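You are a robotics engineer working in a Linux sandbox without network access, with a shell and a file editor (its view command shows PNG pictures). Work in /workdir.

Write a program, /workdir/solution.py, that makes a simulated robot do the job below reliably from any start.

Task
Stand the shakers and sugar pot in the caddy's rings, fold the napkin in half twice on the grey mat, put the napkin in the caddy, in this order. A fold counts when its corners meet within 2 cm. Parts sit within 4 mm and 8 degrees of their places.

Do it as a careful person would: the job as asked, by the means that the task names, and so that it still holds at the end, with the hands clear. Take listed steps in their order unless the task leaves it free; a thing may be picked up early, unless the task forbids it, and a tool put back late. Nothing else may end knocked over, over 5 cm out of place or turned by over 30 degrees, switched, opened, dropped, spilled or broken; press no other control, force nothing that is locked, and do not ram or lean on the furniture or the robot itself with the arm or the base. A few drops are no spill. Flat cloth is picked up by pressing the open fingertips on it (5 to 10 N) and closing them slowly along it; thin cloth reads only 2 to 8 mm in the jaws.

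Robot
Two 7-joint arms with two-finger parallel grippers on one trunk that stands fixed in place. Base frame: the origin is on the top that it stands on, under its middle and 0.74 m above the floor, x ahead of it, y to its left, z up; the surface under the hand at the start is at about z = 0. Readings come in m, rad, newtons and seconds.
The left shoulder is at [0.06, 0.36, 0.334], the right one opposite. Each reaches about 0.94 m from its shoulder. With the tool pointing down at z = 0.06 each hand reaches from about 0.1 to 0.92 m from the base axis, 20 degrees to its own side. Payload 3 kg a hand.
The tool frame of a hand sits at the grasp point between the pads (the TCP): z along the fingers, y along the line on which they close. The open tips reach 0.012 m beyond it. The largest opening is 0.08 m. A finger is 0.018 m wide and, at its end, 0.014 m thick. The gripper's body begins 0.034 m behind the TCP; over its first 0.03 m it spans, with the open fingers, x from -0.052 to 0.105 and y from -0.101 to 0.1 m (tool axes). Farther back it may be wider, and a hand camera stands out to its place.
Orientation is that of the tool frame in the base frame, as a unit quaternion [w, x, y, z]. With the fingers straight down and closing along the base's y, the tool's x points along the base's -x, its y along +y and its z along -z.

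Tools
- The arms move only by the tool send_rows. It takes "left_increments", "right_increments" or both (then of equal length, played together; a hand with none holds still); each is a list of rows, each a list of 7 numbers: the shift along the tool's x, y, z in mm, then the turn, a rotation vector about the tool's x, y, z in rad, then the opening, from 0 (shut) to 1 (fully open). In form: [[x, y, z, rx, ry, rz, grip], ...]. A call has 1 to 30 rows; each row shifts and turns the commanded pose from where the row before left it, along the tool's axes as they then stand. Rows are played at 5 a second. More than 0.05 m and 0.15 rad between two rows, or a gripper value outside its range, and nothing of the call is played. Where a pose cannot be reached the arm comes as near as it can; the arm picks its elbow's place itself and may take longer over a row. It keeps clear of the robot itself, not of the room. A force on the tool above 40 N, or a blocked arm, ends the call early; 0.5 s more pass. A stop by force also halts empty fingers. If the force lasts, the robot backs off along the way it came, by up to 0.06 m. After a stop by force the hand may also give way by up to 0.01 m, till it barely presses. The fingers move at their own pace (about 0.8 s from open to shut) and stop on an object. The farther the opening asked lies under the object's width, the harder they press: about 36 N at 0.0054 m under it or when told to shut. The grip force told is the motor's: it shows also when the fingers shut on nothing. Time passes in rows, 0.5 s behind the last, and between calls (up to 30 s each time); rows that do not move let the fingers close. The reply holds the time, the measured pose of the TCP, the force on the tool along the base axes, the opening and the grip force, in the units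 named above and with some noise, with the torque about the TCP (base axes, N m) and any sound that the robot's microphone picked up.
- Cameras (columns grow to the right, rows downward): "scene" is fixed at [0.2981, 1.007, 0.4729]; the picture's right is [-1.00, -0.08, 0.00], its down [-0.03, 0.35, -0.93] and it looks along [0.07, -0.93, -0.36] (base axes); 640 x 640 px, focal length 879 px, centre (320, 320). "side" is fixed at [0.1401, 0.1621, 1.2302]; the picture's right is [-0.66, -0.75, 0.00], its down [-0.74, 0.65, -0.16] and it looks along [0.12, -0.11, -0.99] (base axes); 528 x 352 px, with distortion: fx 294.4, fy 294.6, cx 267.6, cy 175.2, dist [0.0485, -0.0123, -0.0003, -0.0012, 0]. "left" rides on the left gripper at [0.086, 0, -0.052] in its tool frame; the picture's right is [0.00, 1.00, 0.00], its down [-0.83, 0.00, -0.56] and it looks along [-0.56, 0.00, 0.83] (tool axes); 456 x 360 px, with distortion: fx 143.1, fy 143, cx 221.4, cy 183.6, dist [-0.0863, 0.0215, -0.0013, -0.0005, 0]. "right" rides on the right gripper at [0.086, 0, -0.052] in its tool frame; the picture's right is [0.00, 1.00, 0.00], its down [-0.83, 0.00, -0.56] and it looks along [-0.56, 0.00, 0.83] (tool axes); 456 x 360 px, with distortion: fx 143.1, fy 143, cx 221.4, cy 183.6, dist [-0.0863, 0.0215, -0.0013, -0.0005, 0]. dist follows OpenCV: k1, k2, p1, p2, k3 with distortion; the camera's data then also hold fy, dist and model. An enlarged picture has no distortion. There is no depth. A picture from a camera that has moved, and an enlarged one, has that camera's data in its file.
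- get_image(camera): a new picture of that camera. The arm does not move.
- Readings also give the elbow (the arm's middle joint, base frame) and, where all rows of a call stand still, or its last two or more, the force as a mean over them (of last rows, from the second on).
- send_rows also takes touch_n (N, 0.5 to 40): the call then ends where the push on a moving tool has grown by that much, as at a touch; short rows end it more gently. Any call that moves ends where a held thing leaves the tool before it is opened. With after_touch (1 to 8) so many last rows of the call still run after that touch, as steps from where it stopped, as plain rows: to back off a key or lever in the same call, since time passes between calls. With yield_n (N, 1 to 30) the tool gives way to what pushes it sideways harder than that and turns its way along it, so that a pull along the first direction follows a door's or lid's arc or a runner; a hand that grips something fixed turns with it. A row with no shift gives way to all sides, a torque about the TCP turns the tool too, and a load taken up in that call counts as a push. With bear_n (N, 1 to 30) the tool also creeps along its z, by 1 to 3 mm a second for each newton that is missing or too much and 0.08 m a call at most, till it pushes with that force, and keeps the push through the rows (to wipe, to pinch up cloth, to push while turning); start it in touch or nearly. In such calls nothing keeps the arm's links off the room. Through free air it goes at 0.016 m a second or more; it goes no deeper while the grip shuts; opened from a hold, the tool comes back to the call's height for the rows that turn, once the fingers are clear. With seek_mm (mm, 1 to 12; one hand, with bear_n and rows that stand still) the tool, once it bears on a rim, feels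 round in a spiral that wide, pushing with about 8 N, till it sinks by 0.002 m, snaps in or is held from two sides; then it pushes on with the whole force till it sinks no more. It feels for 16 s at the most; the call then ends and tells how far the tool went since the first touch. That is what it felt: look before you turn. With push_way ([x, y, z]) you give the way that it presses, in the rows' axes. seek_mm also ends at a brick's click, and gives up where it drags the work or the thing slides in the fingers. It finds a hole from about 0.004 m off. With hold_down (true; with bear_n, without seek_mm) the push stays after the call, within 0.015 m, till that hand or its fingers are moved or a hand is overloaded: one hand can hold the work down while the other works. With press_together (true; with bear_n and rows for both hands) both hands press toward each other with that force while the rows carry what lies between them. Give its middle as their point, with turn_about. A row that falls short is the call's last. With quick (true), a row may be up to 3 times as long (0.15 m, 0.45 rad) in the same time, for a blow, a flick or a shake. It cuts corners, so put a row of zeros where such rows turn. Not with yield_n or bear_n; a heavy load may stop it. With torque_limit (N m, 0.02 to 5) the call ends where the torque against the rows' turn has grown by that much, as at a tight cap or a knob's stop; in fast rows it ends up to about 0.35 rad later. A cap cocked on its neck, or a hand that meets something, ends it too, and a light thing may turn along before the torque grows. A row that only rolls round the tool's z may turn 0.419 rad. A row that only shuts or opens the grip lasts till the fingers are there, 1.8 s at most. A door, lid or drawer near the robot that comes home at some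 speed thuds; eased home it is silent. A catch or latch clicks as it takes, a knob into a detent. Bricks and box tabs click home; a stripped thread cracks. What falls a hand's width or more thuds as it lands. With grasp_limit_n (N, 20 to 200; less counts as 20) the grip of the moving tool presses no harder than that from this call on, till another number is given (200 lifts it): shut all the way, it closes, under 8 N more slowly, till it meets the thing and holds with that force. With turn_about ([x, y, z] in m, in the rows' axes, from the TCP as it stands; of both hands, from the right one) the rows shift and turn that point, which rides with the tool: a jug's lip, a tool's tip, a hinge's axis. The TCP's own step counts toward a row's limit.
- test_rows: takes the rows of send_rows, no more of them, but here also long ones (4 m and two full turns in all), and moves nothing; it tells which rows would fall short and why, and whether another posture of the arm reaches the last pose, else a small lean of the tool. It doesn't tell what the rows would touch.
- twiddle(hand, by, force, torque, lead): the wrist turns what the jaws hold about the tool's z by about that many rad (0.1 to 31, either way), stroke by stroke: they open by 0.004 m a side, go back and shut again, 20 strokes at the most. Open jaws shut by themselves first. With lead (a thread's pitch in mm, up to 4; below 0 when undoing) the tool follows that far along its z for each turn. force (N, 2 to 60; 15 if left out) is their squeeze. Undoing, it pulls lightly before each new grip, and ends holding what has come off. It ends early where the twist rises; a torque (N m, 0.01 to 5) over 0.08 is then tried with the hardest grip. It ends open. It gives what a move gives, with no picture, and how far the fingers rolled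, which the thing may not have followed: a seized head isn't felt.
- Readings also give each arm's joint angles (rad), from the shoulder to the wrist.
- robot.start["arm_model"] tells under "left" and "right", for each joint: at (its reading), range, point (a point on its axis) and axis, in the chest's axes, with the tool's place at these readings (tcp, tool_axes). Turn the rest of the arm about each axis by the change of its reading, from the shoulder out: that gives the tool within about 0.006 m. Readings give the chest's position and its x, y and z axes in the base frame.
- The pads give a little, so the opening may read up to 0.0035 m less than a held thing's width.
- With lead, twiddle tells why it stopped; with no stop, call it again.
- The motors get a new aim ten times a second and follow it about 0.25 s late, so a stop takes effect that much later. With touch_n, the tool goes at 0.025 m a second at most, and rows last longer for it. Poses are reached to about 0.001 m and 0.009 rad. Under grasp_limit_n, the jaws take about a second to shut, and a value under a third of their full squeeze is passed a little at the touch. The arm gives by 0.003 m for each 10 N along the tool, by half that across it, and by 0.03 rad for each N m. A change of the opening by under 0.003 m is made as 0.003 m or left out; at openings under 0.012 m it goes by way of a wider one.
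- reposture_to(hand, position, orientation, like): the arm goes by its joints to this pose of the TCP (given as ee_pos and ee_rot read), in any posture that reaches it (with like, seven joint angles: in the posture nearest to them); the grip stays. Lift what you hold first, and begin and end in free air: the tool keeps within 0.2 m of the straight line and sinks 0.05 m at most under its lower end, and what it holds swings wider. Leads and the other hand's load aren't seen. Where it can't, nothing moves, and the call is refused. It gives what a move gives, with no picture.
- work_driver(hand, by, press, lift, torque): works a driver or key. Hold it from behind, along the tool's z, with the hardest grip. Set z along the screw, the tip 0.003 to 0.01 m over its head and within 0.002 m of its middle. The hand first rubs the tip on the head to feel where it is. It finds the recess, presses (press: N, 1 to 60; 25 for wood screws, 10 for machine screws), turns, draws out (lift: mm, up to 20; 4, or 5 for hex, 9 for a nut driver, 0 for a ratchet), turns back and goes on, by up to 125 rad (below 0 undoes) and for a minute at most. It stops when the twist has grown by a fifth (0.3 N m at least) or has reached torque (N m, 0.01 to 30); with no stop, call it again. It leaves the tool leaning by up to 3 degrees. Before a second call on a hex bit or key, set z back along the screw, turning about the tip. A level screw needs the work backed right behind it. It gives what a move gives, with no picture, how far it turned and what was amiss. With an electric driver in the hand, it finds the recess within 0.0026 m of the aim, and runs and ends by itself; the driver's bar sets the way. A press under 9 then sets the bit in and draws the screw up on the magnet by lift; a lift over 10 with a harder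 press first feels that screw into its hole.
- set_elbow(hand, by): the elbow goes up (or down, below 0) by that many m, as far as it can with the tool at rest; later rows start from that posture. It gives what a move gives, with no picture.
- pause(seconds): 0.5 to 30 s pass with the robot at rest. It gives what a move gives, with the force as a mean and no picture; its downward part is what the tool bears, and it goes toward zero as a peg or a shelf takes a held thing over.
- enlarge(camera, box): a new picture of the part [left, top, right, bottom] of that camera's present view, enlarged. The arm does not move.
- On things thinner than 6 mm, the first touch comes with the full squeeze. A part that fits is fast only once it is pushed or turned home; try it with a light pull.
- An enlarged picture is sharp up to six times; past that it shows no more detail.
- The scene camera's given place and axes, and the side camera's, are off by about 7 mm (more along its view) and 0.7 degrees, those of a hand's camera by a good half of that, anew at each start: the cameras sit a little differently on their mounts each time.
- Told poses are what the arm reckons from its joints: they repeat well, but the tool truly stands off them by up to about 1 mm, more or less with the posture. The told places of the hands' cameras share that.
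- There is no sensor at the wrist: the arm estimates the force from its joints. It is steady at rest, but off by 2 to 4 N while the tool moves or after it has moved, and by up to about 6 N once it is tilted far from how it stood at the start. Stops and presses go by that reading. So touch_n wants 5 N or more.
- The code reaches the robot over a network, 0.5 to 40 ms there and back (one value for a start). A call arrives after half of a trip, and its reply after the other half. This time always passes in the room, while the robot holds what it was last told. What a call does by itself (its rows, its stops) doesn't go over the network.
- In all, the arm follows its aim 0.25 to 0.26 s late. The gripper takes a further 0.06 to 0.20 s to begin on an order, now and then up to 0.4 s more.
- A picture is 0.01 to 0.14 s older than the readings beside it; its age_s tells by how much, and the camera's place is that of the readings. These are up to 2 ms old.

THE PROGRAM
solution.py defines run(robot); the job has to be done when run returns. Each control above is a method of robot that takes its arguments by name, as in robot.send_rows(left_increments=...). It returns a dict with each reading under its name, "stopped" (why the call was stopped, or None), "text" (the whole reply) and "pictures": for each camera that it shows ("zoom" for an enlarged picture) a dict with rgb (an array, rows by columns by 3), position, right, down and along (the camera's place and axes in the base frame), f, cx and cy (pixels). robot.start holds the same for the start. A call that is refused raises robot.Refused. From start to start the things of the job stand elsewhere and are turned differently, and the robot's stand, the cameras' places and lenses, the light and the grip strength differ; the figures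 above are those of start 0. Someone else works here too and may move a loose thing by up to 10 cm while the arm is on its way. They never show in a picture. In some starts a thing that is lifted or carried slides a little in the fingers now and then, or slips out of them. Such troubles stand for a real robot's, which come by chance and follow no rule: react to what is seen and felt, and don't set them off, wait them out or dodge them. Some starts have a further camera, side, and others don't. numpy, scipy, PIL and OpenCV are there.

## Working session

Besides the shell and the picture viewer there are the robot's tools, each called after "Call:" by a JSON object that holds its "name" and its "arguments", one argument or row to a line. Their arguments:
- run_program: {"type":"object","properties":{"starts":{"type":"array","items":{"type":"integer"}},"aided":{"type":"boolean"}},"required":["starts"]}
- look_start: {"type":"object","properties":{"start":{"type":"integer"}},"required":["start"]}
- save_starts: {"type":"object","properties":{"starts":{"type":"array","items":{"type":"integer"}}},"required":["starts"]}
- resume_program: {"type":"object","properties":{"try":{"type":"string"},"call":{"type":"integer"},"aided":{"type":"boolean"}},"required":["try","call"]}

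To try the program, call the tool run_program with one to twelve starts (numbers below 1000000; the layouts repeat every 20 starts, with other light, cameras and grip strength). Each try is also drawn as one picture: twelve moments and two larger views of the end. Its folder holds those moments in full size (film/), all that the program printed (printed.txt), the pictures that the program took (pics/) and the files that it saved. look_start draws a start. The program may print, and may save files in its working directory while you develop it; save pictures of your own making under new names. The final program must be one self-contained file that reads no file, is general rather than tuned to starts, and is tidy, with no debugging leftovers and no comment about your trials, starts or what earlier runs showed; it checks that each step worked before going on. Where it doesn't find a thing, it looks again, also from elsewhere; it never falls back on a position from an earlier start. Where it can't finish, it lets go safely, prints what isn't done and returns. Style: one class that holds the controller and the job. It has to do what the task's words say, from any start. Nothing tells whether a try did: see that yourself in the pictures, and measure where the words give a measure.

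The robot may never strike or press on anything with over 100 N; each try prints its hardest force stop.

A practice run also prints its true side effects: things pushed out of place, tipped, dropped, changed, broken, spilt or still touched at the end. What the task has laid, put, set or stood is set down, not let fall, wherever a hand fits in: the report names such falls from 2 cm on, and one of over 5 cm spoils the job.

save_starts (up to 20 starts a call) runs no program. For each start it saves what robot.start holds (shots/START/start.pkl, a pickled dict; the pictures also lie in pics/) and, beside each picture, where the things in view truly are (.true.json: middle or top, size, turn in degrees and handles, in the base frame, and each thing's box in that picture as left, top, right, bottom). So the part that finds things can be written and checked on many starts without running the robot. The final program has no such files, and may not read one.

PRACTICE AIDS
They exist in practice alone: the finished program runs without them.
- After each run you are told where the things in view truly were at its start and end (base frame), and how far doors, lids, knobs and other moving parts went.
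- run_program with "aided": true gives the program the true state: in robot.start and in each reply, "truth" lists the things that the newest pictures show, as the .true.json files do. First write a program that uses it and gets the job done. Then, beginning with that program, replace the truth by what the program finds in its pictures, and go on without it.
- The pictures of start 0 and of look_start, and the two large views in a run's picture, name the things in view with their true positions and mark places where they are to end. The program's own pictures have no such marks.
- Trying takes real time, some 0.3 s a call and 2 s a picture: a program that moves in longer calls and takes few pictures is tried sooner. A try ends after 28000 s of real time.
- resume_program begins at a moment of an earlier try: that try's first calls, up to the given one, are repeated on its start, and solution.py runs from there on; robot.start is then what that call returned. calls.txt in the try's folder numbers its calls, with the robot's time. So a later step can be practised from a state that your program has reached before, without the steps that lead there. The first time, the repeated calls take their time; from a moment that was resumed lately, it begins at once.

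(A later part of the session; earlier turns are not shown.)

```bash
cd /workdir; cat src/00_head.py src/05_const.py src/10_geom.py src/20_pics.py src/40_napkin.py src/45_hand.py
```

```text
"""Set the caddy: shakers and sugar pot into their rings, then the napkin, folded twice, into the tray."""
from collections import namedtuple

import cv2
import numpy as np
from scipy import ndimage
from scipy.optimize import least_squares, minimize
from scipy.spatial.transform import Rotation

HANDS = ("left", "right")
UP = np.array([0.0, 0.0, 1.0])
OTHER = {"left": "right", "right": "left"}
FULL_OPENING, CLEAR_HEIGHT, STEEP = 0.08, 0.15, 0.9
WRIST_MIDDLE, WRIST_RANGE = {"left": -0.785, "right": 0.785}, 2.7
SURVEY_POSES = (("right", (0.27, 0.24), (0.09, -0.28)), ("right", (0.27, 0.24), (0.05, -0.08)),
                ("left", (0.27, 0.24), (0.15, 0.23)), ("right", (0.3, -0.15), (0.12, -0.15)),
                ("left", (0.45, 0.2), (0.0, 0.12)), ("right", (0.4, -0.15), (0.03, 0.15)))

# The caddy's shape in its own frame: origin in the tray's middle, rings toward -x.
TRAY_HALF, TRAY_WALL, CADDY_FLOOR, CADDY_TOP = 0.1155, 0.004, 0.005, 0.026
RING_WALL = 0.0027
RINGS = (("shaker", (-0.147, -0.0777), 0.019), ("sugar pot", (-0.147, 0.0), 0.026),
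         ("shaker", (-0.147, 0.0777), 0.019))

# Outline (radius, height) of each thing, rims seen from the side, and its coloured band.
THINGS = {
    "shaker": {"radius": 0.017, "hold": 0.049, "band": (0.036, 0.046), "rims": ((0.0158, 0.0555),),
               "outline": ((0.0165, 0.0), (0.017, 0.05), (0.0158, 0.0655), (0.012, 0.07), (0.007, 0.073))},
    "sugar pot": {"radius": 0.024, "hold": 0.046, "band": (0.016, 0.034), "rims": ((0.022, 0.049), (0.022, 0.053)),
                  "outline": ((0.0235, 0.0), (0.024, 0.045), (0.022, 0.053))},
}
THING_TOP = 0.073
ANY_YAW = (None, *np.arange(24) * np.pi / 12)
Thing = namedtuple("Thing", "kind place yaw floor")
Corner = namedtuple("Corner", "point inward merit index")
NAPKIN = 0.335
# A grip: where the inner fingertip stands, the level direction from the outer tip to it, the direction along the edge
# away from the corner, how far that place is from the edge (flap) and from the corner (margin), and the tips' gap.
Grip = namedtuple("Grip", "place inward along rotation flap margin gap")
MARGIN, FLAP, RUN_UP, STROKE = 0.02, 0.035, 0.021, 0.074
# Two layers are pinched deeper, and farther from their open corner. Four are pinched with both tips on the cloth.
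DOUBLE_FLAP, DOUBLE_MARGINS = 0.034, (0.012, 0.031)
FOLD_MARGINS = (0.02, 0.045)
# The tool's height with its fingertips on the bare mat, and how much lower it aims to press them on with some 7 N.
TIP_HEIGHT, PRESS, TIP_THICKNESS = 0.012, 0.002, 0.014
# A layer of the cloth, lying loose and under a fingertip.
LAYER, SQUASHED = 0.002, 0.0008
# The arc on which a held edge comes down: how far short of its place, and how high.
ARC = ((0.07, 0.112), (0.046, 0.082), (0.028, 0.047))
ROLL = ((0.019, 0.026), (0.016, 0.022), (0.008, 0.019), (0.004, 0.015), (0.001, 0.01))


# ---------------------------------------------------------------- geometry

def unit(v):
    v = np.asarray(v, float)
    return v / (np.linalg.norm(v, axis=-1, keepdims=True) + 1e-12)


def length(v):
    return float(np.linalg.norm(v))


def heading(v):
    return float(np.arctan2(v[1], v[0]))


def direction(angle):
    return np.stack([np.cos(angle), np.sin(angle)], -1)


def left_of(v):
    return np.array([-v[1], v[0]])


def wrap(angle):
    return (angle + np.pi) % (2 * np.pi) - np.pi


def at(xy, z):
    """Points of the plane, put at a height."""
    xy = np.asarray(xy, float)[..., :2]
    return np.concatenate([xy, np.broadcast_to(z, xy.shape[:-1])[..., None]], -1)


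def pointing_down(yaw=0.0, pitch=0.0):
    """Tool orientation; its back faces yaw (the camera the other way) and the wrist leans back by pitch."""
    return Rotation.from_euler("ZY", [yaw, pitch]) * Rotation.from_matrix(np.diag([-1.0, 1.0, -1.0]))


def leaning(rot, angle, toward):
    """The same tool orientation with the wrist leant toward a level direction."""
    return Rotation.from_rotvec(angle * at(left_of(unit(toward)), 0.0)) * rot


def in_frame(frame, local):
    """Base-frame place of points given in a level frame (x, y, angle)."""
    along = direction(frame[2])
    local = np.asarray(local, float)
    return frame[:2] + local[..., :1] * along + local[..., 1:] * left_of(along)


def turned(v, angle):
    return in_frame(np.array([0.0, 0.0, angle]), v)


def rectangle(box):
    """Corners, anticlockwise, of (x, y, angle, length, width)."""
    along = direction(box[2])
    signs = np.array([[-1, -1], [1, -1], [1, 1], [-1, 1]]) / 2
    return np.array(box[:2]) + signs[:, :1] * box[3] * along + signs[:, 1:] * box[4] * left_of(along)


def bounding_box(points):
    """Smallest (x, y, angle, length, width) round some points, with the angle nearest to the base's x."""
    centre, size, angle = cv2.minAreaRect(np.float32(points) * 1000)
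    quarters = round(angle / 90)
    size = size[::-1] if quarters % 2 else size
    return np.array([centre[0] / 1000, centre[1] / 1000, np.radians(angle - 90 * quarters),
                     size[0] / 1000, size[1] / 1000])


# ---------------------------------------------------------------- pictures

def make_view(picture, mount=np.zeros(6)):
    """A picture with its camera, corrected by the mount's error (shift, turn) in the camera's own axes."""
    axes = np.array([picture["right"], picture["down"], picture["along"]], float).T
    return {"picture": picture, "rgb": np.float32(picture["rgb"]), "f": picture["f"],
            "centre": np.array([picture["cx"], picture["cy"]]) - 0.5,
            "eye": np.array(picture["position"]) + axes @ mount[:3],
            "axes": axes @ Rotation.from_rotvec(mount[3:]).as_matrix()}


def project(view, points):
    local = (points - view["eye"]) @ view["axes"]
    return view["f"] * local[..., :2] / np.maximum(local[..., 2:], 1e-4) + view["centre"]


def on_plane(view, pixels, z=0.0):
    rays = at((pixels - view["centre"]) / view["f"], 1.0) @ view["axes"].T
    return (view["eye"] + rays * ((z - view["eye"][2]) / rays[..., 2:]))[..., :2]


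def sample(image, pixels):
    """The picture's values at any array of pixel places; NaN outside of it."""
    flat = np.float32(np.clip(pixels, -1e4, 1e4)).reshape(-1, 2)
    padded = np.concatenate([flat, np.zeros((-len(flat) % 1024, 2), np.float32)]).reshape(-1, 1024, 2)
    values = cv2.remap(image, padded, None, cv2.INTER_LINEAR, borderMode=cv2.BORDER_CONSTANT,
                       borderValue=(np.nan,) * 4)
    return values.reshape((-1,) + image.shape[2:])[:len(flat)].reshape(pixels.shape[:-1] + image.shape[2:])


def floor_grid(low, high, cell):
    return np.stack(np.meshgrid(np.arange(low[0], high[0], cell), np.arange(low[1], high[1], cell),
                                indexing="ij"), -1)


def log_colour(view, blur):
    return np.log(cv2.GaussianBlur(view["rgb"], (0, 0), blur) + 6.0)


def largest_blob(mask):
    labels, count = ndimage.label(mask)
    if count == 0:
        return mask
    return labels == 1 + np.argmax(np.bincount(labels.ravel())[1:])


def disc(radius):
    return cv2.getStructuringElement(cv2.MORPH_ELLIPSE, (2 * radius + 1, 2 * radius + 1))


def opened(mask, radius):
    return cv2.morphologyEx(np.uint8(mask), cv2.MORPH_OPEN, disc(radius)) > 0


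def closed(mask, radius):
    return cv2.morphologyEx(np.uint8(mask), cv2.MORPH_CLOSE, disc(radius)) > 0


def steps_across(view, image, points, normals, reach, least):
    """Pixels where the image rises most steeply near 3D points along their normals, and which were found."""
    offsets = np.arange(-reach, reach + 1e-6, 0.0005)
    profiles = sample(image, project(view, points[:, None] + offsets[:, None] * normals[:, None]))
    slopes = np.nan_to_num(profiles[:, 4:] - profiles[:, :-4])
    best = np.clip(np.argmax(slopes, 1), 1, slopes.shape[1] - 2)
    before, peak, after = (slopes[np.arange(len(best)), best + k] for k in (-1, 0, 1))
    shift = np.clip((after - before) / (2 * (2 * peak - before - after) + 1e-9), -1, 1)
    found = (peak > least) & (peak >= np.maximum(before, after))
    return project(view, points + (offsets[best + 2] + 0.0005 * shift)[:, None] * normals), found


# ---------------------------------------------------------------- the mat, and the cameras' mounts

def find_mat(view):
    """The big patch that is bluer than the table, as a box; None if there is none."""
    grid = floor_grid((0.0, -0.8), (0.85, 0.3), 0.003)
    colour = sample(log_colour(view, 1.5), project(view, at(grid, 0.0)))
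    blue, green = colour[..., 2] - colour[..., 0], colour[..., 1] - (colour[..., 0] + colour[..., 2]) / 2
    plain = (np.abs(blue) < 0.45) & (np.abs(green) < 0.16)
    if plain.sum() < 5000:
        return None
    level = cv2.threshold(np.uint8((blue[plain] + 0.5) * 255), 0, 255, cv2.THRESH_OTSU)[0] / 255 - 0.5
    blob = largest_blob(opened(closed(plain & (blue > level), 2), 12))
    if blob.sum() < 5000:
        return None
    box = bounding_box(grid[blob])
    return box if blob.sum() * 0.003 ** 2 > 0.7 * box[3] * box[4] else None


def fit_mounts(pictures, mat):
    """Fit the mat's box and each hand camera's mount to the mat's edges in (hand, picture) pairs."""
    def mount(x, hand):
        return x[5:11] if hand == "left" else x[11:17]

    def sides(box):
        corners = rectangle(box)
        edges = np.roll(corners, -1, 0) - corners
        return corners, edges, unit(edges[:, ::-1] * [1, -1])

    def misses(x, seen):
        corners, _, normals = sides(x[:5])
        off = [((on_plane(make_view(picture, mount(x, hand)), pixels) - corners[side]) * normals[side]).sum(1)
               for hand, picture, pixels, side in seen]
        return np.concatenate(off + [x[5:] * np.tile([0.05] * 3 + [0.03] * 3, 2)]) * 1000

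    x = np.r_[mat, np.zeros(12)]
    side = np.repeat(np.arange(4), 40)
    part = np.tile(np.linspace(0.04, 0.96, 40), 4)[:, None]
    for reach in (0.03, 0.01, 0.004):
        corners, edges, normals = sides(x[:5])
        seen = []
        for hand, picture in pictures:
            view = make_view(picture, mount(x, hand))
            grey = cv2.GaussianBlur(view["rgb"].mean(2), (0, 0), 0.8)
            pixels, found = steps_across(view, grey, at(corners[side] + part * edges[side], 0.0),
                                         at(normals[side], 0.0), reach, 8.0)
            seen.append((hand, {**picture, "rgb": 0}, pixels[found], side[found]))
        x = least_squares(misses, x, args=(seen,), loss="soft_l1" if reach > 0.02 else "cauchy",
                          f_scale=reach * 120, x_scale=0.003, max_nfev=25).x
    share = np.sum(np.abs(misses(x, seen)[:-12]) < 1.0) / (len(side) * len(pictures))
    return x[:5], {hand: mount(x, hand) for hand in HANDS}, share


# ---------------------------------------------------------------- the napkin

def cloth_mask(view):
    """The pixels that have the napkin's yellow."""
    tint = tints(view, 0.7)
    return (tint[..., 1] > 0.42) & (tint[..., 0] < 0.1 + 0.2 * tint[..., 1])


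def hide_caddy(view, mask, caddy):
    """A mask without the pixels that the caddy's rings and walls cover, or their mirror image in its floor."""
    mask, side = np.uint8(mask), 2 * TRAY_HALF + 0.006
    boxes = [(*in_frame(caddy, (-0.145, 0.0)), caddy[2], 0.072, 0.212)]
    boxes += [(*caddy[:2] + (TRAY_HALF - TRAY_WALL / 2) * direction(angle), angle, TRAY_WALL + 0.006, side)
              for angle in caddy[2] + np.arange(4) * np.pi / 2]
    for box in boxes:
        corners = np.concatenate([at(rectangle(box), z) for z in (2 * CADDY_FLOOR - CADDY_TOP, CADDY_TOP)])
        cv2.fillConvexPoly(mask, cv2.convexHull(np.int32(project(view, corners).round().clip(-5000, 5000))), 0)
    return mask > 0


def outline_of(view, mask, z):
    """The rim of the largest patch of a mask, laid on a level plane: anticlockwise, a point to the millimetre."""
    patch = largest_blob(opened(closed(mask, 1), 1))
    if patch.sum() < 300:
        return None
    fine = cv2.resize(cv2.GaussianBlur(np.float32(patch), (0, 0), 0.7), None, fx=2, fy=2) > 0.5
    rim = max(cv2.findContours(np.uint8(fine), cv2.RETR_EXTERNAL, cv2.CHAIN_APPROX_NONE)[0], key=len)[:, 0]
    rim = on_plane(view, ndimage.gaussian_filter1d(rim / 2 - 0.25, 1.5, axis=0, mode="wrap"), z)
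    rim = rim if cv2.contourArea(np.float32(rim), True) > 0 else rim[::-1]
    along = np.r_[0.0, np.cumsum(np.linalg.norm(np.diff(rim, axis=0), axis=1))]
    return np.stack([np.interp(np.arange(0, along[-1], 0.001), along, axis) for axis in rim.T], 1)


def area_of(outline):
    return cv2.contourArea(np.float32(outline))


def corners_of(outline):
    """The outline's sharp points and blunt extremes, each with its inward direction and how like a corner it is."""
    def bend(span):
        ahead, behind = np.roll(outline, -span, 0) - outline, outline - np.roll(outline, span, 0)
        return wrap(np.arctan2(*ahead.T[::-1]) - np.arctan2(*behind.T[::-1]))

    def leg(index, way):
        points = outline[(index + way * np.arange(4, 26)) % len(outline)]
        return points.mean(0), unit(points[-6:].mean(0) - points[:6].mean(0))

    sharpness = bend(10) + bend(24)
    hull = cv2.convexHull(np.float32(outline))
    corners = []
    for index in np.flatnonzero((sharpness == ndimage.maximum_filter1d(sharpness, 50, mode="wrap")) & (sharpness > 1.3)):
        (a, ahead), (b, behind) = leg(index, 1), leg(index, -1)
        angle = np.arccos(np.clip(ahead @ behind, -1, 1))
        inward, point = unit(ahead + behind), outline[index]
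        blunt = 0.01
        if 0.6 < angle < 2.4:
            meet = a + np.linalg.solve(np.array([ahead, -behind]).T, b - a)[0] * ahead
            blunt = length(meet - point)
            point = meet if blunt < 0.004 else point
        sunk = max(0.0, cv2.pointPolygonTest(hull, tuple(point), True))
        flaws = np.array([(angle - np.pi / 2) / 0.6, (bend(45)[index] - np.pi / 2) / 0.9, blunt / 0.006, sunk / 0.02])
        if flaws @ flaws < 2.0:
            corners.append(Corner(point, inward, np.exp(-flaws @ flaws), index))
    for outward in direction(bounding_box(outline)[2] + np.array([1, 3, 5, 7]) * np.pi / 4):
        index = np.argmax(outline @ outward)
        if all(length(corner.point - outline[index]) > 0.035 for corner in corners):
            corners.append(Corner(outline[index], -outward, 0.0, index))
    return corners


def corner_toward(outline, outward):
    """Where the edges meet at the corner that lies farthest in a direction, whatever the tip itself does."""
    tip = np.argmax(outline @ outward)
    legs = [outline[(tip + way * np.arange(14, 60)) % len(outline)] for way in (1, -1)]
    ways = [unit(leg[-15:].mean(0) - leg[:15].mean(0)) for leg in legs]
    if abs(ways[0] @ ways[1]) > 0.6:
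        return outline[tip]
    reach = np.linalg.solve(np.array([ways[0], -ways[1]]).T, legs[1].mean(0) - legs[0].mean(0))[0]
    return legs[0].mean(0) + reach * ways[0]


def quadrangle(outline):
    """The corners of a folded napkin: near right, far right, far left, near left."""
    angle = bounding_box(outline)[2]
    return np.array([corner_toward(outline, direction(angle + k * np.pi / 4)) for k in (-3, -1, 1, 3)])


def sides_of(points):
    return np.linalg.norm(np.roll(points, -1, 0) - points, axis=1)


def is_flat(corners, share):
    """Whether the napkin lies open, with four good corners as far apart as they can be."""
    points = np.array([corner.point for corner in sorted(corners, key=lambda c: c.index) if corner.merit > 0.4])
    return share > 0.92 and len(points) == 4 and sides_of(points).min() > NAPKIN - 0.02


def is_folded(outline, folds):
    """Whether an outline is that of the napkin folded in half once or twice, with its corners together."""
    corners = quadrangle(outline)
    excess = sides_of(corners) - NAPKIN * np.array([1 / folds, 0.5] * 2)
    print("shape", folds, (corners * 1000).round().astype(int).tolist(), (excess * 1000).round(), round(area_of(outline) / area_of(corners), 3))
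    return -0.03 < excess.min() and excess.max() < 0.025 and abs(area_of(outline) / area_of(corners) - 1) < 0.1


def edge_offset(view, point, outward, z, reach=0.025):
    """How far beyond a point the cloth ends, over a finger's width; None if it doesn't end within reach."""
    out = np.arange(-reach, reach, 0.0005)
    band = point + out[:, None] * outward + np.linspace(-0.008, 0.008, 9)[:, None, None] * left_of(outward)
    cloth = sample(np.float32(cloth_mask(view)), project(view, at(band, z))) > 0.5
    ends = [out[np.flatnonzero(row)[-1]] for row in cloth if row.any() and not row[-1]]
    return float(np.median(ends)) if len(ends) > 4 else None


def shifted(grip, inward=0.0, along=0.0):
    return grip._replace(place=grip.place + inward * grip.inward + along * grip.along)


def back_to_back(grips):
    """Grips close together, with the hands' backs facing and their wrists leant apart as far as they need."""
    pitch = np.interp(length(grips["right"].place - grips["left"].place), (0.1, 0.16), (0.36, 0.2))
    return {hand: grip._replace(rotation=pointing_down(heading(grip.along), -pitch - more))
            for (hand, grip), more in zip(grips.items(), (0.02, -0.02))}


def short_edge_grips(ends, side, flap, margins, gap):
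    """Grips for the left and the right hand at the ends of a folded napkin's far (side 1) or near (-1) edge."""
    along = unit(ends[1] - ends[0])
    inward = -side * left_of(along)
    return back_to_back({hand: Grip(end + way * margin * along + flap * inward, inward, way * along, None, flap, margin, gap)
                         for hand, end, way, margin in zip(HANDS, ends, (1, -1), margins)})


def over_edge(grips, ends):
    """The same grips, moved so that the edge which they hold will end on a line between two points."""
    along, (left, right) = unit(ends[1] - ends[0]), grips.values()
    span = min(length(right.place - left.place), length(ends[1] - ends[0]) - left.margin - right.margin)
    middle = np.mean(ends, 0) + (left.margin - right.margin) / 2 * along
    return {hand: grip._replace(place=middle + way * span / 2 * along + grip.flap * left_of(along),
                                inward=-left_of(along), along=-way * along,
                                rotation=Rotation.from_euler("z", heading(-way * along) - heading(grip.along)) * grip.rotation)
            for (hand, grip), way in zip(grips.items(), (-1, 1))}


def waypoint(grip, ahead, z, opening=0.0, tilt=0.0):
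    """The hand some way inward of a grip, with its tips at a height and the inner one higher than the other by tilt."""
    height = TIP_HEIGHT + abs(grip.rotation.apply([0.008, 0.0, 0.0])[2]) + z
    lean = tilt / (max(opening, 0.02) + TIP_THICKNESS)
    return at(grip.place + ahead * grip.inward, height), leaning(grip.rotation, lean, -grip.inward), opening


def astride(grip, layers=1, part=1.0, z=0.0):
    """The waypoint with the inner fingertip pressed on the cloth, and the outer one a part of its gap away."""
    step = SQUASHED * layers * (grip.gap > grip.flap)
    return waypoint(grip, -part * grip.gap / 2, SQUASHED * layers - 0.4 * step - PRESS + z, part * grip.gap, step)


# ---------------------------------------------------------------- the hand's room

def hand_points(opening):
    """Points on the fingers, body, camera and wrist, in the tool frame."""
    def block(xs, ys, zs):
        return np.stack(np.meshgrid(xs, ys, zs), -1).reshape(-1, 3)

    across = np.linspace(-0.101, 0.101, 15)
    parts = [block((-0.009, 0.009), np.outer((-1, 1), (opening / 2, opening / 2 + thick)).ravel(), z)
             for z, thick in ((0.012, 0.014), (-0.011, 0.02), (-0.034, 0.028))]
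    parts += [block((-0.02, 0.0, 0.02), across, -0.034), block((-0.032, 0.032), across, (-0.05, -0.08, -0.11)),
              block(-0.052, (-0.02, 0.02), (-0.05, -0.085)),
              block((0.05, 0.07, 0.088, 0.105), (-0.015, 0.015), (-0.047, -0.066))]
    parts += [circle(np.zeros(2), 0.05, z, 10)[0] for z in (-0.12, -0.17, -0.22, -0.27)]
    return np.concatenate(parts)


def clearance(points, posts, fence):
    """Least distance of some points from upright posts (x, y, radius, bottom, top) and from the plane x = fence."""
    posts = np.asarray(posts, float)[:, None]
    beside = np.linalg.norm(points[:, :2] - posts[..., :2], axis=2) - posts[..., 2]
    above = np.maximum(points[:, 2] - posts[..., 4], posts[..., 3] - points[:, 2])
    return min(np.maximum(beside, above).min(), fence - points[:, 0].max())


def swept(points, poses):
    """Where points of the tool frame pass on the way through poses (position, rotation)."""
    passed = []
    for (a, first), (b, second) in zip(poses, poses[1:]):
        swing = (first.inv() * second).as_rotvec()
        for part in np.linspace(0, 1, 2 + int(length(b - a) / 0.015 + length(swing) / 0.15)):
            passed.append(a + part * (b - a) + (first * Rotation.from_rotvec(part * swing)).apply(points))
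    return np.concatenate(passed)


def backed_off(position, rotation, distance=0.1):
    return position - rotation.apply(distance * UP)


def yaw_of(rotation):
    return heading(rotation.apply([-1.0, 0.0, 0.0]))
```

```bash
cd /workdir; cat src/60_ctrl.py src/70_stand.py dev.py
```

```text
class CaddyJob:
    """The controller of the two arms and their cameras, and the steps of the job."""

    def __init__(self, robot):
        self.robot = robot
        self.reading = start = robot.start
        self.opening = {hand: FULL_OPENING for hand in HANDS}
        self.shoulder = {hand: np.add(start["arm_model"][hand]["point"][0], start["chest position"]) for hand in HANDS}
        self.lens = {hand: (start["pictures"][hand], *self.pose(hand)) for hand in HANDS}
        self.mount = {hand: np.zeros(6) for hand in HANDS}
        self.mat = self.caddy = self.napkin = None
        self.loose, self.held = [], []
        self.filled = set()
        self.folds = 0
        self.tried, self.stretched = [], False

    # ------------------------------------------------------------ moving

    def position(self, hand):
        return np.array(self.reading[hand + "_ee_pos"])

    def rotation(self, hand):
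        return Rotation.from_quat(np.roll(self.reading[hand + "_ee_rot"], -1))

    def width(self, hand):
        return self.reading[hand + "_grip_width"]

    def bearing(self, hand, place):
        """The direction in which a place lies from the hand's shoulder."""
        return heading(place[:2] - self.shoulder[hand][:2])

    def wrist_turn(self, hand, place, yaw):
        """How far the wrist is turned from the middle of its range with the hand's back facing yaw."""
        return wrap(yaw - self.bearing(hand, place) - WRIST_MIDDLE[hand])

    def reaches(self, hand, position, rotation):
        """A quick estimate of whether the arm can take a pose."""
        wrist = backed_off(position, rotation, 0.207) - self.shoulder[hand]
        turn = self.wrist_turn(hand, position, yaw_of(rotation))
        apart = length((position - self.shoulder[OTHER[hand]])[:2])
        return length(wrist) < 0.79 and length(wrist[:2]) > 0.33 and abs(turn) < WRIST_RANGE and apart > 0.26

    def rows_for(self, paths, step, turn):
        """Rows that take hands together through waypoints (position, rotation, opening), and where each row ends.

        None keeps a part of a waypoint as it was.
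        """
        now = {hand: (*self.pose(hand), self.opening[hand]) for hand in paths}
        rows, places = ({hand: [] for hand in paths} for _ in range(2))
        for leg in zip(*paths.values()):
            goal = {hand: [old if new is None else new for old, new in zip(now[hand], (*point, None, None))]
                    for hand, point in zip(paths, leg)}
            shift = {hand: goal[hand][0] - now[hand][0] for hand in paths}
            swing = {hand: (now[hand][1].inv() * goal[hand][1]).as_rotvec() for hand in paths}
            count = int(np.ceil(max(max(length(shift[hand]) / step, length(swing[hand]) / turn, 1) for hand in paths)))
            for hand in paths:
                for k, opening in enumerate(np.linspace(now[hand][2], goal[hand][2], count + 1)[1:]):
                    rotation = now[hand][1] * Rotation.from_rotvec(swing[hand] * k / count)
                    rows[hand].append([*rotation.inv().apply(shift[hand]) * 1000 / count, *swing[hand] / count,
                                       np.clip(opening / FULL_OPENING, 0, 1)])
                    places[hand].append(now[hand][0] + shift[hand] * (k + 1) / count)
            now = goal
        return {hand: np.array(rows[hand]) for hand in paths}, places

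    def move(self, paths, step=0.045, turn=0.14, **options):
        """Play waypoints. Returns whether an asked-for touch ended the move; any other stop is an error."""
        rows, places = self.rows_for(paths, step, turn)
        for first in range(0, len(next(iter(rows.values()))), 30):
            part = {hand: rows[hand][first:first + 30] for hand in paths}
            self.reading = self.robot.send_rows(**{hand + "_increments": part[hand].tolist() for hand in paths},
                                                **options)
            self.opening.update({hand: part[hand][-1, 6] * FULL_OPENING for hand in paths})
            stopped = self.reading["stopped"]
            if stopped and ("as was asked" in stopped or "seek_mm" in options):
                return True
            if stopped:
                raise RuntimeError(stopped)
            if any(length(self.position(hand) - places[hand][first:first + 30][-1]) > 0.012 for hand in paths):
                raise RuntimeError("an arm fell short of its aim")
        return False

    def route(self, hand, start, end, height):
        """Poses from one to another: up to a height, across with the wrist turning inside its range, and down."""
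        shoulder = self.shoulder[hand]
        first, last = (at(position, max(position[2], height)) for position, _ in (start, end))
        yaws = [self.bearing(hand, position) + WRIST_MIDDLE[hand] + self.wrist_turn(hand, position, yaw_of(rotation))
                for position, rotation in (start, end)]
        leans = [Rotation.from_euler("z", -yaw) * rotation for yaw, (_, rotation) in zip(yaws, (start, end))]
        halfway = Rotation.from_euler("z", np.mean(yaws)) * Rotation.concatenate(leans).mean()
        middle = (first + last) / 2 - shoulder
        middle[:2] *= max(1.0, min(0.42, *(length((p - shoulder)[:2]) for p in (first, last))) / length(middle[:2]))
        return [(first, start[1]), (shoulder + middle, halfway), (last, end[1]), end]

    def pose(self, hand):
        return self.position(hand), self.rotation(hand)

    def travel(self, hand, position, rotation, opening=None, height=CLEAR_HEIGHT, step=0.045):
        up, across, *down = self.route(hand, self.pose(hand), (position, rotation), height)
        self.move({hand: [up, (*across, opening), *down]}, step)

    def lower(self, hand, height, force=6):
        """Go straight down toward a height until the tool or its load touches; whether it did."""
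        return self.move({hand: [(at(self.position(hand), height),)]}, touch_n=force)

    def feasible(self, paths):
        rows, _ = self.rows_for(paths, 0.2, 0.6)
        reply = self.robot.test_rows(**{hand + "_increments": rows[hand].tolist() for hand in paths})
        return "fall short" not in reply["text"]

    def set_opening(self, openings, **options):
        self.move({hand: [(None, None, opening)] * 3 for hand, opening in openings.items()}, **options)

    def attempt(self, step, *arguments, **options):
        """Run a step; whether it went through without trouble."""
        try:
            step(*arguments, **options)
        except (RuntimeError, self.robot.Refused) as trouble:
            print(f"Trouble: {trouble}")
            return False
        return True

    def settle_at(self, hand, position, rotation, opening):
        """Go to a pose in free air and see to it that the elbow stands upright there."""
        there = (length(self.position(hand) - position) < 0.02
                 or self.attempt(self.travel, hand, position, rotation, opening))
        if not there or np.abs(self.reading[hand + "_joint angles"])[[2, 4]].max() > 0.3:
            turn = self.wrist_turn(hand, position, yaw_of(rotation)) + WRIST_MIDDLE[hand]
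            mirror = -1.0 if hand == "left" else 1.0
            self.reading = self.robot.reposture_to(
                hand=hand, position=position.tolist(), orientation=np.roll(rotation.as_quat(), 1).tolist(),
                like=[mirror * self.bearing(hand, position), 0.0, 0.0, 2.4, 0.0, 0.9, -mirror * turn])

    def park(self, hand):
        """Take a hand out of the other's way."""
        outward = 0.6 if hand == "left" else -0.6
        self.settle_at(hand, at(self.shoulder[hand][:2] + 0.38 * direction(outward), 0.3), pointing_down(outward),
                       FULL_OPENING)

    # ------------------------------------------------------------ looking

    def look(self, hand, centre, half, top=0.0):
        """An enlarged view, by a hand's camera, of the box round a place on the table."""
        picture, position, rotation = self.lens[hand]
        points = np.array([at(centre[:2] + half * np.array([x, y]), z)
                           for x in (-1, 0, 1) for y in (-1, 0, 1) for z in (0.0, top)])
        as_at_start = position + (rotation * self.rotation(hand).inv()).apply(points - self.position(hand))
        lens = make_view(picture)
        rays = np.clip((project(lens, as_at_start) - lens["centre"]) / lens["f"], -2, 2)
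        square = (rays ** 2).sum(1, keepdims=True)
        pixels = lens["centre"] + lens["f"] * rays * (1 + picture["dist"][0] * square + picture["dist"][1] * square ** 2)
        size = np.array(picture["rgb"].shape[1::-1])
        low = np.clip(pixels.min(0), 0, size - 40)
        box = np.r_[low, np.clip(pixels.max(0), low + 40, size)]
        zoom = self.robot.enlarge(camera=hand, box=box.astype(int).tolist())["pictures"]["zoom"]
        return make_view(zoom, self.mount[hand])

    def look_from_above(self, hand, centre, half, shift=(0.05, 0.0), yaw=0.0, pitch=0.3, top=0.0):
        self.travel(hand, at(centre[:2] + np.array(shift), 0.33), pointing_down(yaw, pitch), FULL_OPENING)
        return self.look(hand, centre, half, top)

    def find_workplace(self):
        """Find the mat, and learn from its edges how the hands' cameras sit on their mounts."""
        self.park("left")
        for centre in ((0.4, -0.25), (0.4, -0.05), (0.4, -0.45), (0.35, 0.1)):
            mat = find_mat(self.look_from_above("right", np.array(centre), 0.45))
            if mat is not None:
                break
        else:
            raise RuntimeError("the mat wasn't found")
        pictures = []
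        for hand, shift, yaw, pitch in (("right", (0.1, -0.11), 0.0, 0.45), ("right", (0.1, 0.13), 0.0, 0.35),
                                        ("right", (0.05, 0.08), np.pi / 2, 0.45), ("left", (0.02, 0.23), 0.0, 0.3),
                                        ("left", (0.02, 0.13), -np.pi / 2, 0.3)):
            if hand == "left":
                self.park("right")
            view = self.look_from_above(hand, mat, mat[3:] / 2 + 0.05, shift, yaw, pitch)
            pictures.append((hand, view["picture"]))
        self.mat, self.mount, share = fit_mounts(pictures, mat)
        if share < 0.4:
            raise RuntimeError("the mat's edges weren't seen clearly")
        self.park("left")

    # ------------------------------------------------------------ the shakers and the pot

    def locate_caddy(self):
        for centre in ((0.42, 0.1), (0.42, 0.28), (0.42, -0.08)):
            view = self.look_from_above("right", np.array(centre), 0.36)
            rough = find_caddy(view)
            if rough is None:
                continue
            caddy, match = fit_caddy(self.look("right", in_frame(rough, (-0.03, 0.0)), 0.17, CADDY_TOP), rough, 0.01, 0.05)
            if match > 0.58:
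                self.caddy = caddy
                return
        raise RuntimeError("the caddy wasn't found")

    def ring_place(self, ring):
        return in_frame(self.caddy, RINGS[ring][1])

    def seated(self, ring):
        return Thing(RINGS[ring][0], self.ring_place(ring), None, CADDY_FLOOR)

    def fence(self):
        """How far ahead the hands may go: little beyond the mat and the caddy."""
        return max(rectangle(self.mat)[:, 0].max(), self.caddy[0] + TRAY_HALF) + 0.05

    def survey(self):
        """Find the shakers and the pot that aren't in the rings yet."""
        wanted = [kind for ring, (kind, _, _) in enumerate(RINGS) if ring not in self.filled]
        views = []
        for hand, centre, shift in SURVEY_POSES:
            self.park(OTHER[hand])
            views.append(self.look_from_above(hand, np.array(centre), 0.25, shift, pitch=0.45, top=THING_TOP))
            if len(views) > 1:
                self.loose = find_things(views, wanted, [self.ring_place(ring) for ring in self.filled])
                if len(self.loose) == len(wanted):
                    return

    def posts(self, taken):
        """What a hand must keep clear of: the robot's own parts, the caddy and the things but for one."""
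        posts = [(0.0, 0.0, 0.08, 0.0, 0.14)]
        posts += [(*self.ring_place(ring), bore + RING_WALL, 0.0, CADDY_TOP) for ring, (_, _, bore) in enumerate(RINGS)]
        rim = rectangle((*self.caddy, *[2 * TRAY_HALF - 0.01] * 2))
        posts += [(*point, 0.007, 0.0, CADDY_TOP) for a, b in zip(rim, np.roll(rim, 1, 0))
                  for point in np.linspace(a, b, 14, endpoint=False)]
        for x, y, z in self.shoulder.values():
            posts += [(x, y, 0.075, 0.0, z), (x, y, 0.13, z - 0.07, z + 0.1)]
        for thing in self.loose + [self.seated(ring) for ring in self.filled]:
            radius = THINGS[thing.kind]["radius"]
            if thing is not taken and thing.yaw is None:
                posts.append((*thing.place, radius, 0.0, THING_TOP + thing.floor))
            elif thing is not taken:
                posts += [(*thing.place + k * direction(thing.yaw), radius, 0.0, 2 * radius) for k in (-0.035, 0.0, 0.01)]
        return posts

    def hand_yaws(self, hand, position, pitch, opening, posts, yaws=None):
        """Those of some yaws with which a hand can go to a place along its fingers, as (merit, yaw)."""
        points, fence, options = hand_points(opening), self.fence(), []
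        for yaw in np.arange(24) * np.pi / 12 if yaws is None else yaws:
            rotation = pointing_down(yaw, pitch)
            if all(self.reaches(hand, backed_off(position, rotation, back), rotation) for back in (0, 0.1)):
                passed = [backed_off(position, rotation, back) + rotation.apply(points) for back in (0, 0.03, 0.06, 0.1)]
                room = clearance(np.concatenate(passed), posts, fence)
                if room > 0.002:
                    turn = abs(wrap(yaw - self.bearing(hand, position)))
                    options.append((min(room, 0.012) + 0.1 * min(room, 0.04) - 0.0012 * turn, yaw))
        return options

    def side_spot(self):
        return self.mat[:2] + [0.03, 0.1]

    def goals(self, hand, thing, pitch, yaw, posts):
        """Where a thing, taken with this pitch and yaw, can be put next, as (merit, thing as put, tool rotation).

        A standing thing goes into a ring. A fallen one is stood up on the mat if it is held steeply enough,
        else laid there so that it can be.
        """
        opening = 2 * THINGS[thing.kind]["radius"] + 0.014
        if thing.yaw is None:
            ends = [(-0.002 * ring, self.seated(ring), pitch) for ring in range(len(RINGS))
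                    if RINGS[ring][0] == thing.kind and ring not in self.filled]
        else:
            upright = Thing(thing.kind, self.side_spot(), None, 0.0)
            ends = [(0.05, upright, pitch - np.pi / 2) if pitch == STEEP else (0.0, upright._replace(yaw=0.0), pitch)]
        goals = []
        for bonus, put, last_pitch in ends:
            for merit, last_yaw in self.hand_yaws(hand, hold_point(put), last_pitch, opening, posts):
                if put.yaw is not None:
                    put = put._replace(yaw=thing.yaw + last_yaw - yaw)
                    merit += 0.01 * np.sin(put.yaw)
                goals.append((merit + bonus, put, pointing_down(last_yaw, last_pitch)))
        return sorted(goals, key=lambda goal: -goal[0])[:2]

    def carrying_way(self, hand, thing, taking, goal, posts):
        """The lowest way, to above a goal, on which hand and load pass over the napkin and clear all else."""
        grasp, shape = hold_point(thing), THINGS[thing.kind]
        load = [girdle(thing, UP, shape["radius"], z, np.arange(8) * np.pi / 4)[0] for z in (0.0, 0.035, 0.07)]
        points = np.r_[hand_points(2 * shape["radius"]), taking.inv().apply(np.concatenate(load) - grasp)]
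        for height in max(grasp[2], goal[0][2] - CADDY_FLOOR) + np.array([0.048, 0.07, 0.095]):
            for short in (0.0, 0.09):
                way = self.route(hand, (grasp, taking), (goal[0] - [short, 0.0, 0.0], goal[1]), height)[:3]
                way += [(at(goal[0], height), goal[1])] * bool(short)
                if clearance(swept(points, way), posts, self.fence()) > 0.006:
                    return way
        return None

    def plan_transfer(self, thing):
        """A hand, its rotation, its way and the thing as put down, for moving a thing; None if there are none."""
        posts, grasp, plans = self.posts(thing), hold_point(thing), []
        opening = 2 * THINGS[thing.kind]["radius"] + 0.026
        if thing.yaw is None:
            grips = [(pitch, None) for pitch in (0.0, 0.2, -0.2, -0.4, -0.6)]
        else:
            grips = [(pitch, [yaw]) for pitch in (0.0, 0.3, 0.6, -0.2) for yaw in (thing.yaw, thing.yaw + np.pi)]
            grips.append((STEEP, [thing.yaw]))
        for hand in HANDS:
            for pitch, yaws in grips:
                options = self.hand_yaws(hand, grasp, pitch, opening, posts, yaws)
                for gain, put, setting in self.goals(hand, thing, pitch, options[0][1], posts) if options else ():
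                    plans += [(merit + gain - 0.006 * abs(pitch), hand, pointing_down(yaw, pitch), put, setting)
                              for merit, yaw in options]
        for _, hand, taking, put, setting in sorted(plans, key=lambda plan: -plan[0])[:60]:
            goal = (hold_point(put), setting)
            way = self.carrying_way(hand, thing, taking, goal, posts)
            if way:
                self.park(OTHER[hand])
                coming = self.route(hand, self.pose(hand), (backed_off(grasp, taking), taking), CLEAR_HEIGHT)
                if self.feasible({hand: coming + [(grasp,)] + way + [goal, (backed_off(*goal),)]}):
                    return hand, taking, way, put
        return None

    def inspect(self, hand, thing, rotation):
        """The thing's pose as seen from where the hand is about to take it."""
        self.travel(hand, backed_off(hold_point(thing), rotation), rotation, 2 * THINGS[thing.kind]["radius"] + 0.026)
        seen, edges, band = fit_thing([self.look(hand, thing.place, 0.07, THING_TOP)], thing, 0.045, ANY_YAW)
        print("inspect", seen, edges, band)
        if edges[0] < 0.56 or edges[0] + band[0] < 0.72:
            raise RuntimeError(f"the {thing.kind} isn't where it was")
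        return seen

    def take_thing(self, hand, thing, rotation):
        grasp, diameter = hold_point(thing), 2 * THINGS[thing.kind]["radius"]
        if thing.yaw is not None:
            rotation = Rotation.from_euler("z", wrap(2 * (thing.yaw - yaw_of(rotation))) / 2) * rotation
            grasp = grasp + 0.002 * UP
        self.move({hand: [(backed_off(grasp, rotation, 0.05), rotation)]})
        if self.move({hand: [(grasp,)]}, touch_n=9) and length(self.position(hand) - grasp) > 0.012:
            raise RuntimeError(f"the hand met something on its way to the {thing.kind}")
        self.set_opening({hand: 0.0}, grasp_limit_n=40)
        if abs(self.width(hand) - diameter) > 0.007:
            raise RuntimeError(f"the {thing.kind} wasn't caught")
        self.held = [hand]

    def let_go(self, hand):
        self.set_opening({hand: min(FULL_OPENING, self.width(hand) + 0.016)})
        self.held = []
        self.move({hand: [(backed_off(*self.pose(hand), 0.05),), (backed_off(*self.pose(hand)),)]}, 0.025)

    def put_in_ring(self, hand, ring):
        kind, height = RINGS[ring][0], hold_point(self.seated(ring))[2]
        self.check_caddy(hand, 0.005)
        self.move({hand: [(at(self.ring_place(ring), height + CADDY_TOP + 0.006),)]}, 0.02)
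        self.lower(hand, height - 0.008)
        if self.position(hand)[2] > height + 0.013:
            self.move({hand: [(None,)] * 2}, bear_n=8, seek_mm=7)
        elif self.position(hand)[2] > height + 0.003:
            self.lower(hand, height - 0.004, 10)
        print("depth", self.position(hand)[2] - height)
        if self.position(hand)[2] > height + 0.013:
            raise RuntimeError(f"the {kind} didn't go into its ring")
        self.let_go(hand)
        if not self.check_caddy(hand, 0.005) or not self.ring_holds(hand, ring):
            self.caddy = None
            raise RuntimeError(f"the {kind} doesn't stand in its ring")
        self.filled.add(ring)

    def check_caddy(self, hand, reach):
        """Refine the caddy's pose from where the hand is; whether it is seen there."""
        view = self.look(hand, in_frame(self.caddy, (-0.11, 0.0)), np.array([0.08, 0.13]), CADDY_TOP)
        caddy, match = fit_caddy(view, self.caddy, reach, 0.016)
        print("caddy", caddy, match)
        if match > 0.56:
            self.caddy = caddy
        return match > 0.56

    def ring_holds(self, hand, ring):
        thing = self.seated(ring)
        seen, edges, _ = fit_thing([self.look(hand, thing.place, 0.05, THING_TOP)], thing, 0.008)
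        print("seated", seen.place - thing.place, edges)
        return edges[0] > 0.6 and length(seen.place - thing.place) < 0.005

    def move_one_thing(self):
        """Take the next loose thing a stage further: onto its foot, or into a ring."""
        for thing in sorted(self.loose, key=lambda thing: (length(thing.place - self.side_spot()) > 0.08,
                                                           thing.kind, -thing.place[0])):
            plan = self.plan_transfer(thing)
            if plan:
                break
        else:
            raise RuntimeError("no way to take the shakers or the pot was found")
        hand, taking, way, put = plan
        print("plan", thing, hand, round(yaw_of(taking), 2), way[0][0][2].round(3), len(way), put)
        seen = self.inspect(hand, thing, taking)
        self.loose = [seen if other is thing else other for other in self.loose]
        if (length(seen.place - thing.place) > 0.01 or (seen.yaw is None) != (thing.yaw is None)
                or (seen.yaw is not None and abs(wrap(seen.yaw - thing.yaw)) > 0.3)):
            return
        self.take_thing(hand, seen, taking)
        self.loose = [other for other in self.loose if other is not seen]
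        self.move({hand: [(at(self.position(hand), way[0][0][2]),), *way[1:], (hold_point(put) + 0.04 * UP,)]}, 0.022)
        if put.floor:
            self.put_in_ring(hand, min(range(len(RINGS)), key=lambda ring: length(self.ring_place(ring) - put.place)))
        else:
            self.lower(hand, hold_point(put)[2] - 0.01)
            self.let_go(hand)
            self.loose.append(put)

    def stand_things(self):
        troubles = 0
        for _ in range(30):
            try:
                if self.caddy is None:
                    self.locate_caddy()
                if len(self.filled) == len(RINGS):
                    return
                if not self.loose:
                    self.survey()
                self.move_one_thing()
            except RuntimeError as trouble:
                print(trouble)
                troubles += 1
                self.loose = []
                self.withdraw()
                if troubles > 6:
                    break
        raise RuntimeError("the shakers and the pot aren't all in their rings")

    def withdraw(self):
        """After a trouble: set down what is still held, on the mat if that can be reached, and lift the hands."""
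        hands, self.held = self.held, []
        for hand in (hand for hand in hands if self.width(hand) > 0.02):
            spot = self.side_spot()
            self.attempt(self.move, {hand: [(backed_off(*self.pose(hand), 0.03),)]})
            self.attempt(self.travel, hand, at(spot, 0.1), self.rotation(hand), step=0.022)
            self.attempt(self.lower, hand, 0.012)
        for hand in HANDS:
            if self.position(hand)[2] < CLEAR_HEIGHT - 0.01:
                self.attempt(self.let_go, hand)
        for hand in sorted(HANDS, key=lambda hand: self.position(hand)[1] * (1 if hand == "right" else -1)):
            self.attempt(self.park, hand)



# ================= dev harness
import pickle, time, builtins, traceback, sys
np.set_printoptions(precision=4, suppress=True, linewidth=220)
_LOG = None
_R = None
def print(*a):
    global _LOG
    if _LOG is None: _LOG = open('log.txt', 'w')
    builtins.print('[%d %.0fs]' % (_R.n, _R.t), *a, file=_LOG, flush=True)
def say(*a): builtins.print(*a)
class Proxy:
    def __init__(s, robot):
        global _R
        _R = s; s.r = robot; s.start = robot.start; s.Refused = robot.Refused; s.n = 0; s.t = 0; s.truth = robot.start.get('truth'); s.job = None
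    def __getattr__(s, name):
        f = getattr(s.r, name)
        def call(**k):
            r = f(**k); s.n += 1; s.t = r.get('t', s.t)
            if r.get('truth'): s.truth = r['truth']
            if r.get('stopped') and 'limit' in r['stopped']: print('STOP', [(np.round(r[h+'_ft_force']).tolist(), np.round(r[h+'_ee_pos'],3).tolist(), r[h+'_grip_width'], np.round(r[h+'_joint angles'],2).tolist()) for h in HANDS if h in r['stopped']])
            if name != 'test_rows':
                extra = [l for l in r['text'].split('\n') if l and not l.startswith(('left_', 'right_', 'chest', 't:', 'left joints', 'right joints', 'stops so far', 'zoom', 'picture'))]
                if extra and name not in ('enlarge', 'get_image'): print('   >>', sys._getframe(2).f_code.co_name, ' | '.join(extra)[:230])
            elif 'fall short' in r['text']: print('   test', r['text'][:110])
            for cam, p in r.get('pictures', {}).items():
                j = s.job
                pickle.dump({**p, 'truth': r.get('truth'), 'hand': k.get('camera'), 'mount': j.mount.get(k.get('camera'), np.zeros(6)), 'mat': j.mat, 'caddy': j.caddy,
                             'poses': {h: (j.position(h), j.rotation(h).as_matrix(), j.width(h)) for h in HANDS}}, open('p%03d.pkl' % s.n, 'wb'))
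                print('   pic', k.get('camera'), sys._getframe(2).f_code.co_name, sys._getframe(1).f_code.co_name)
            return r
        return call
def begin(robot, state=None):
    """state: folder of an earlier try, when resuming"""
    P = Proxy(robot)
    if state:
        st = pickle.load(open(state + '/state.pkl', 'rb')); P.start = pickle.load(open(state + '/start.pkl', 'rb'))
    job = CaddyJob(P); P.job = job
    if state:
        job.__dict__.update(st); job.reading = P.pause(seconds=0.5)
        job.opening = {h: (job.width(h) if job.width(h) > 0.008 else 0.0) for h in HANDS}
    pickle.dump({k: v for k, v in P.start.items()}, open('start.pkl', 'wb'))
    return job
def keep(job):
    pickle.dump({k: v for k, v in job.__dict__.items() if k not in ('robot', 'reading', 'opening', 'lens')}, open('state.pkl', 'wb')); print('KEEP')
def guarded(f):
    def run(robot):
        try: f(robot)
        except Exception:
            print(traceback.format_exc()); say('EXC', traceback.format_exc().strip().split('\n')[-1][:110])
    return run
def trueK(job, tag, look=True):
    T = _R.r.get_image(camera='side').get('truth') if look else _R.truth
    if look: _R.n += 1
    for t in T or []:
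        if t['name'] == 'napkin':
            K = np.array(t['own_corners']); g = [round(length(K[i] - K[j]) * 1000) for i, j in ((0,1),(2,3),(0,3),(1,2),(0,2),(1,3))]
            print('K', tag, (K * 1000).round().astype(int).tolist(), 'open', t['lies_open'], 'top', t['top_z'], 'gaps', g); return K
def skip_things(job):
    job.find_workplace(); job.locate_caddy(); job.filled = {0, 1, 2}
def snap(job, point, half, cam='scene'):
    v = make_view(_R.start['pictures'][cam]); c = project(v, np.array(point, float)); r = v['f'] * half / length(point - v['eye'])
    size = np.array(v['rgb'].shape[1::-1]); box = np.r_[np.clip(c - r, 0, size - 20), np.clip(c + r, 20, size)]
    job.robot.enlarge(camera=cam, box=box.astype(int).tolist())
def between(job): return (job.position('left') + job.position('right')) / 2
def variant(first):
    import os
    return max(int(d[:3]) for d in os.listdir('/workdir/runs') if d[:3].isdigit() and os.path.exists('/workdir/runs/' + d + '/calls.txt')) + 1 - first
def layout(job):
    import json
    T = [t['centre'][:2] for t in _R.start['truth'] if t['name'] in ('shaker', 'sugar pot')]
    def d(k):
        S = [t['centre'][:2] for f in ('scene', 'left', 'right') for t in json.load(open('/workdir/shots/%d/pics/000_%s.true.json' % (k, f)))['things'] if t['name'] in ('shaker', 'sugar pot')]
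        return sum(min(length(np.subtract(a, b)) for b in S) for a in T)
    return min(range(20), key=d)
def both(job, tag, grips):
    for hand in grips: job.look(hand, job.position(hand)[:2], 0.06, 0.02)
    trueK(job, tag, False); print('tcp', [job.position(h).tolist() for h in HANDS])
```

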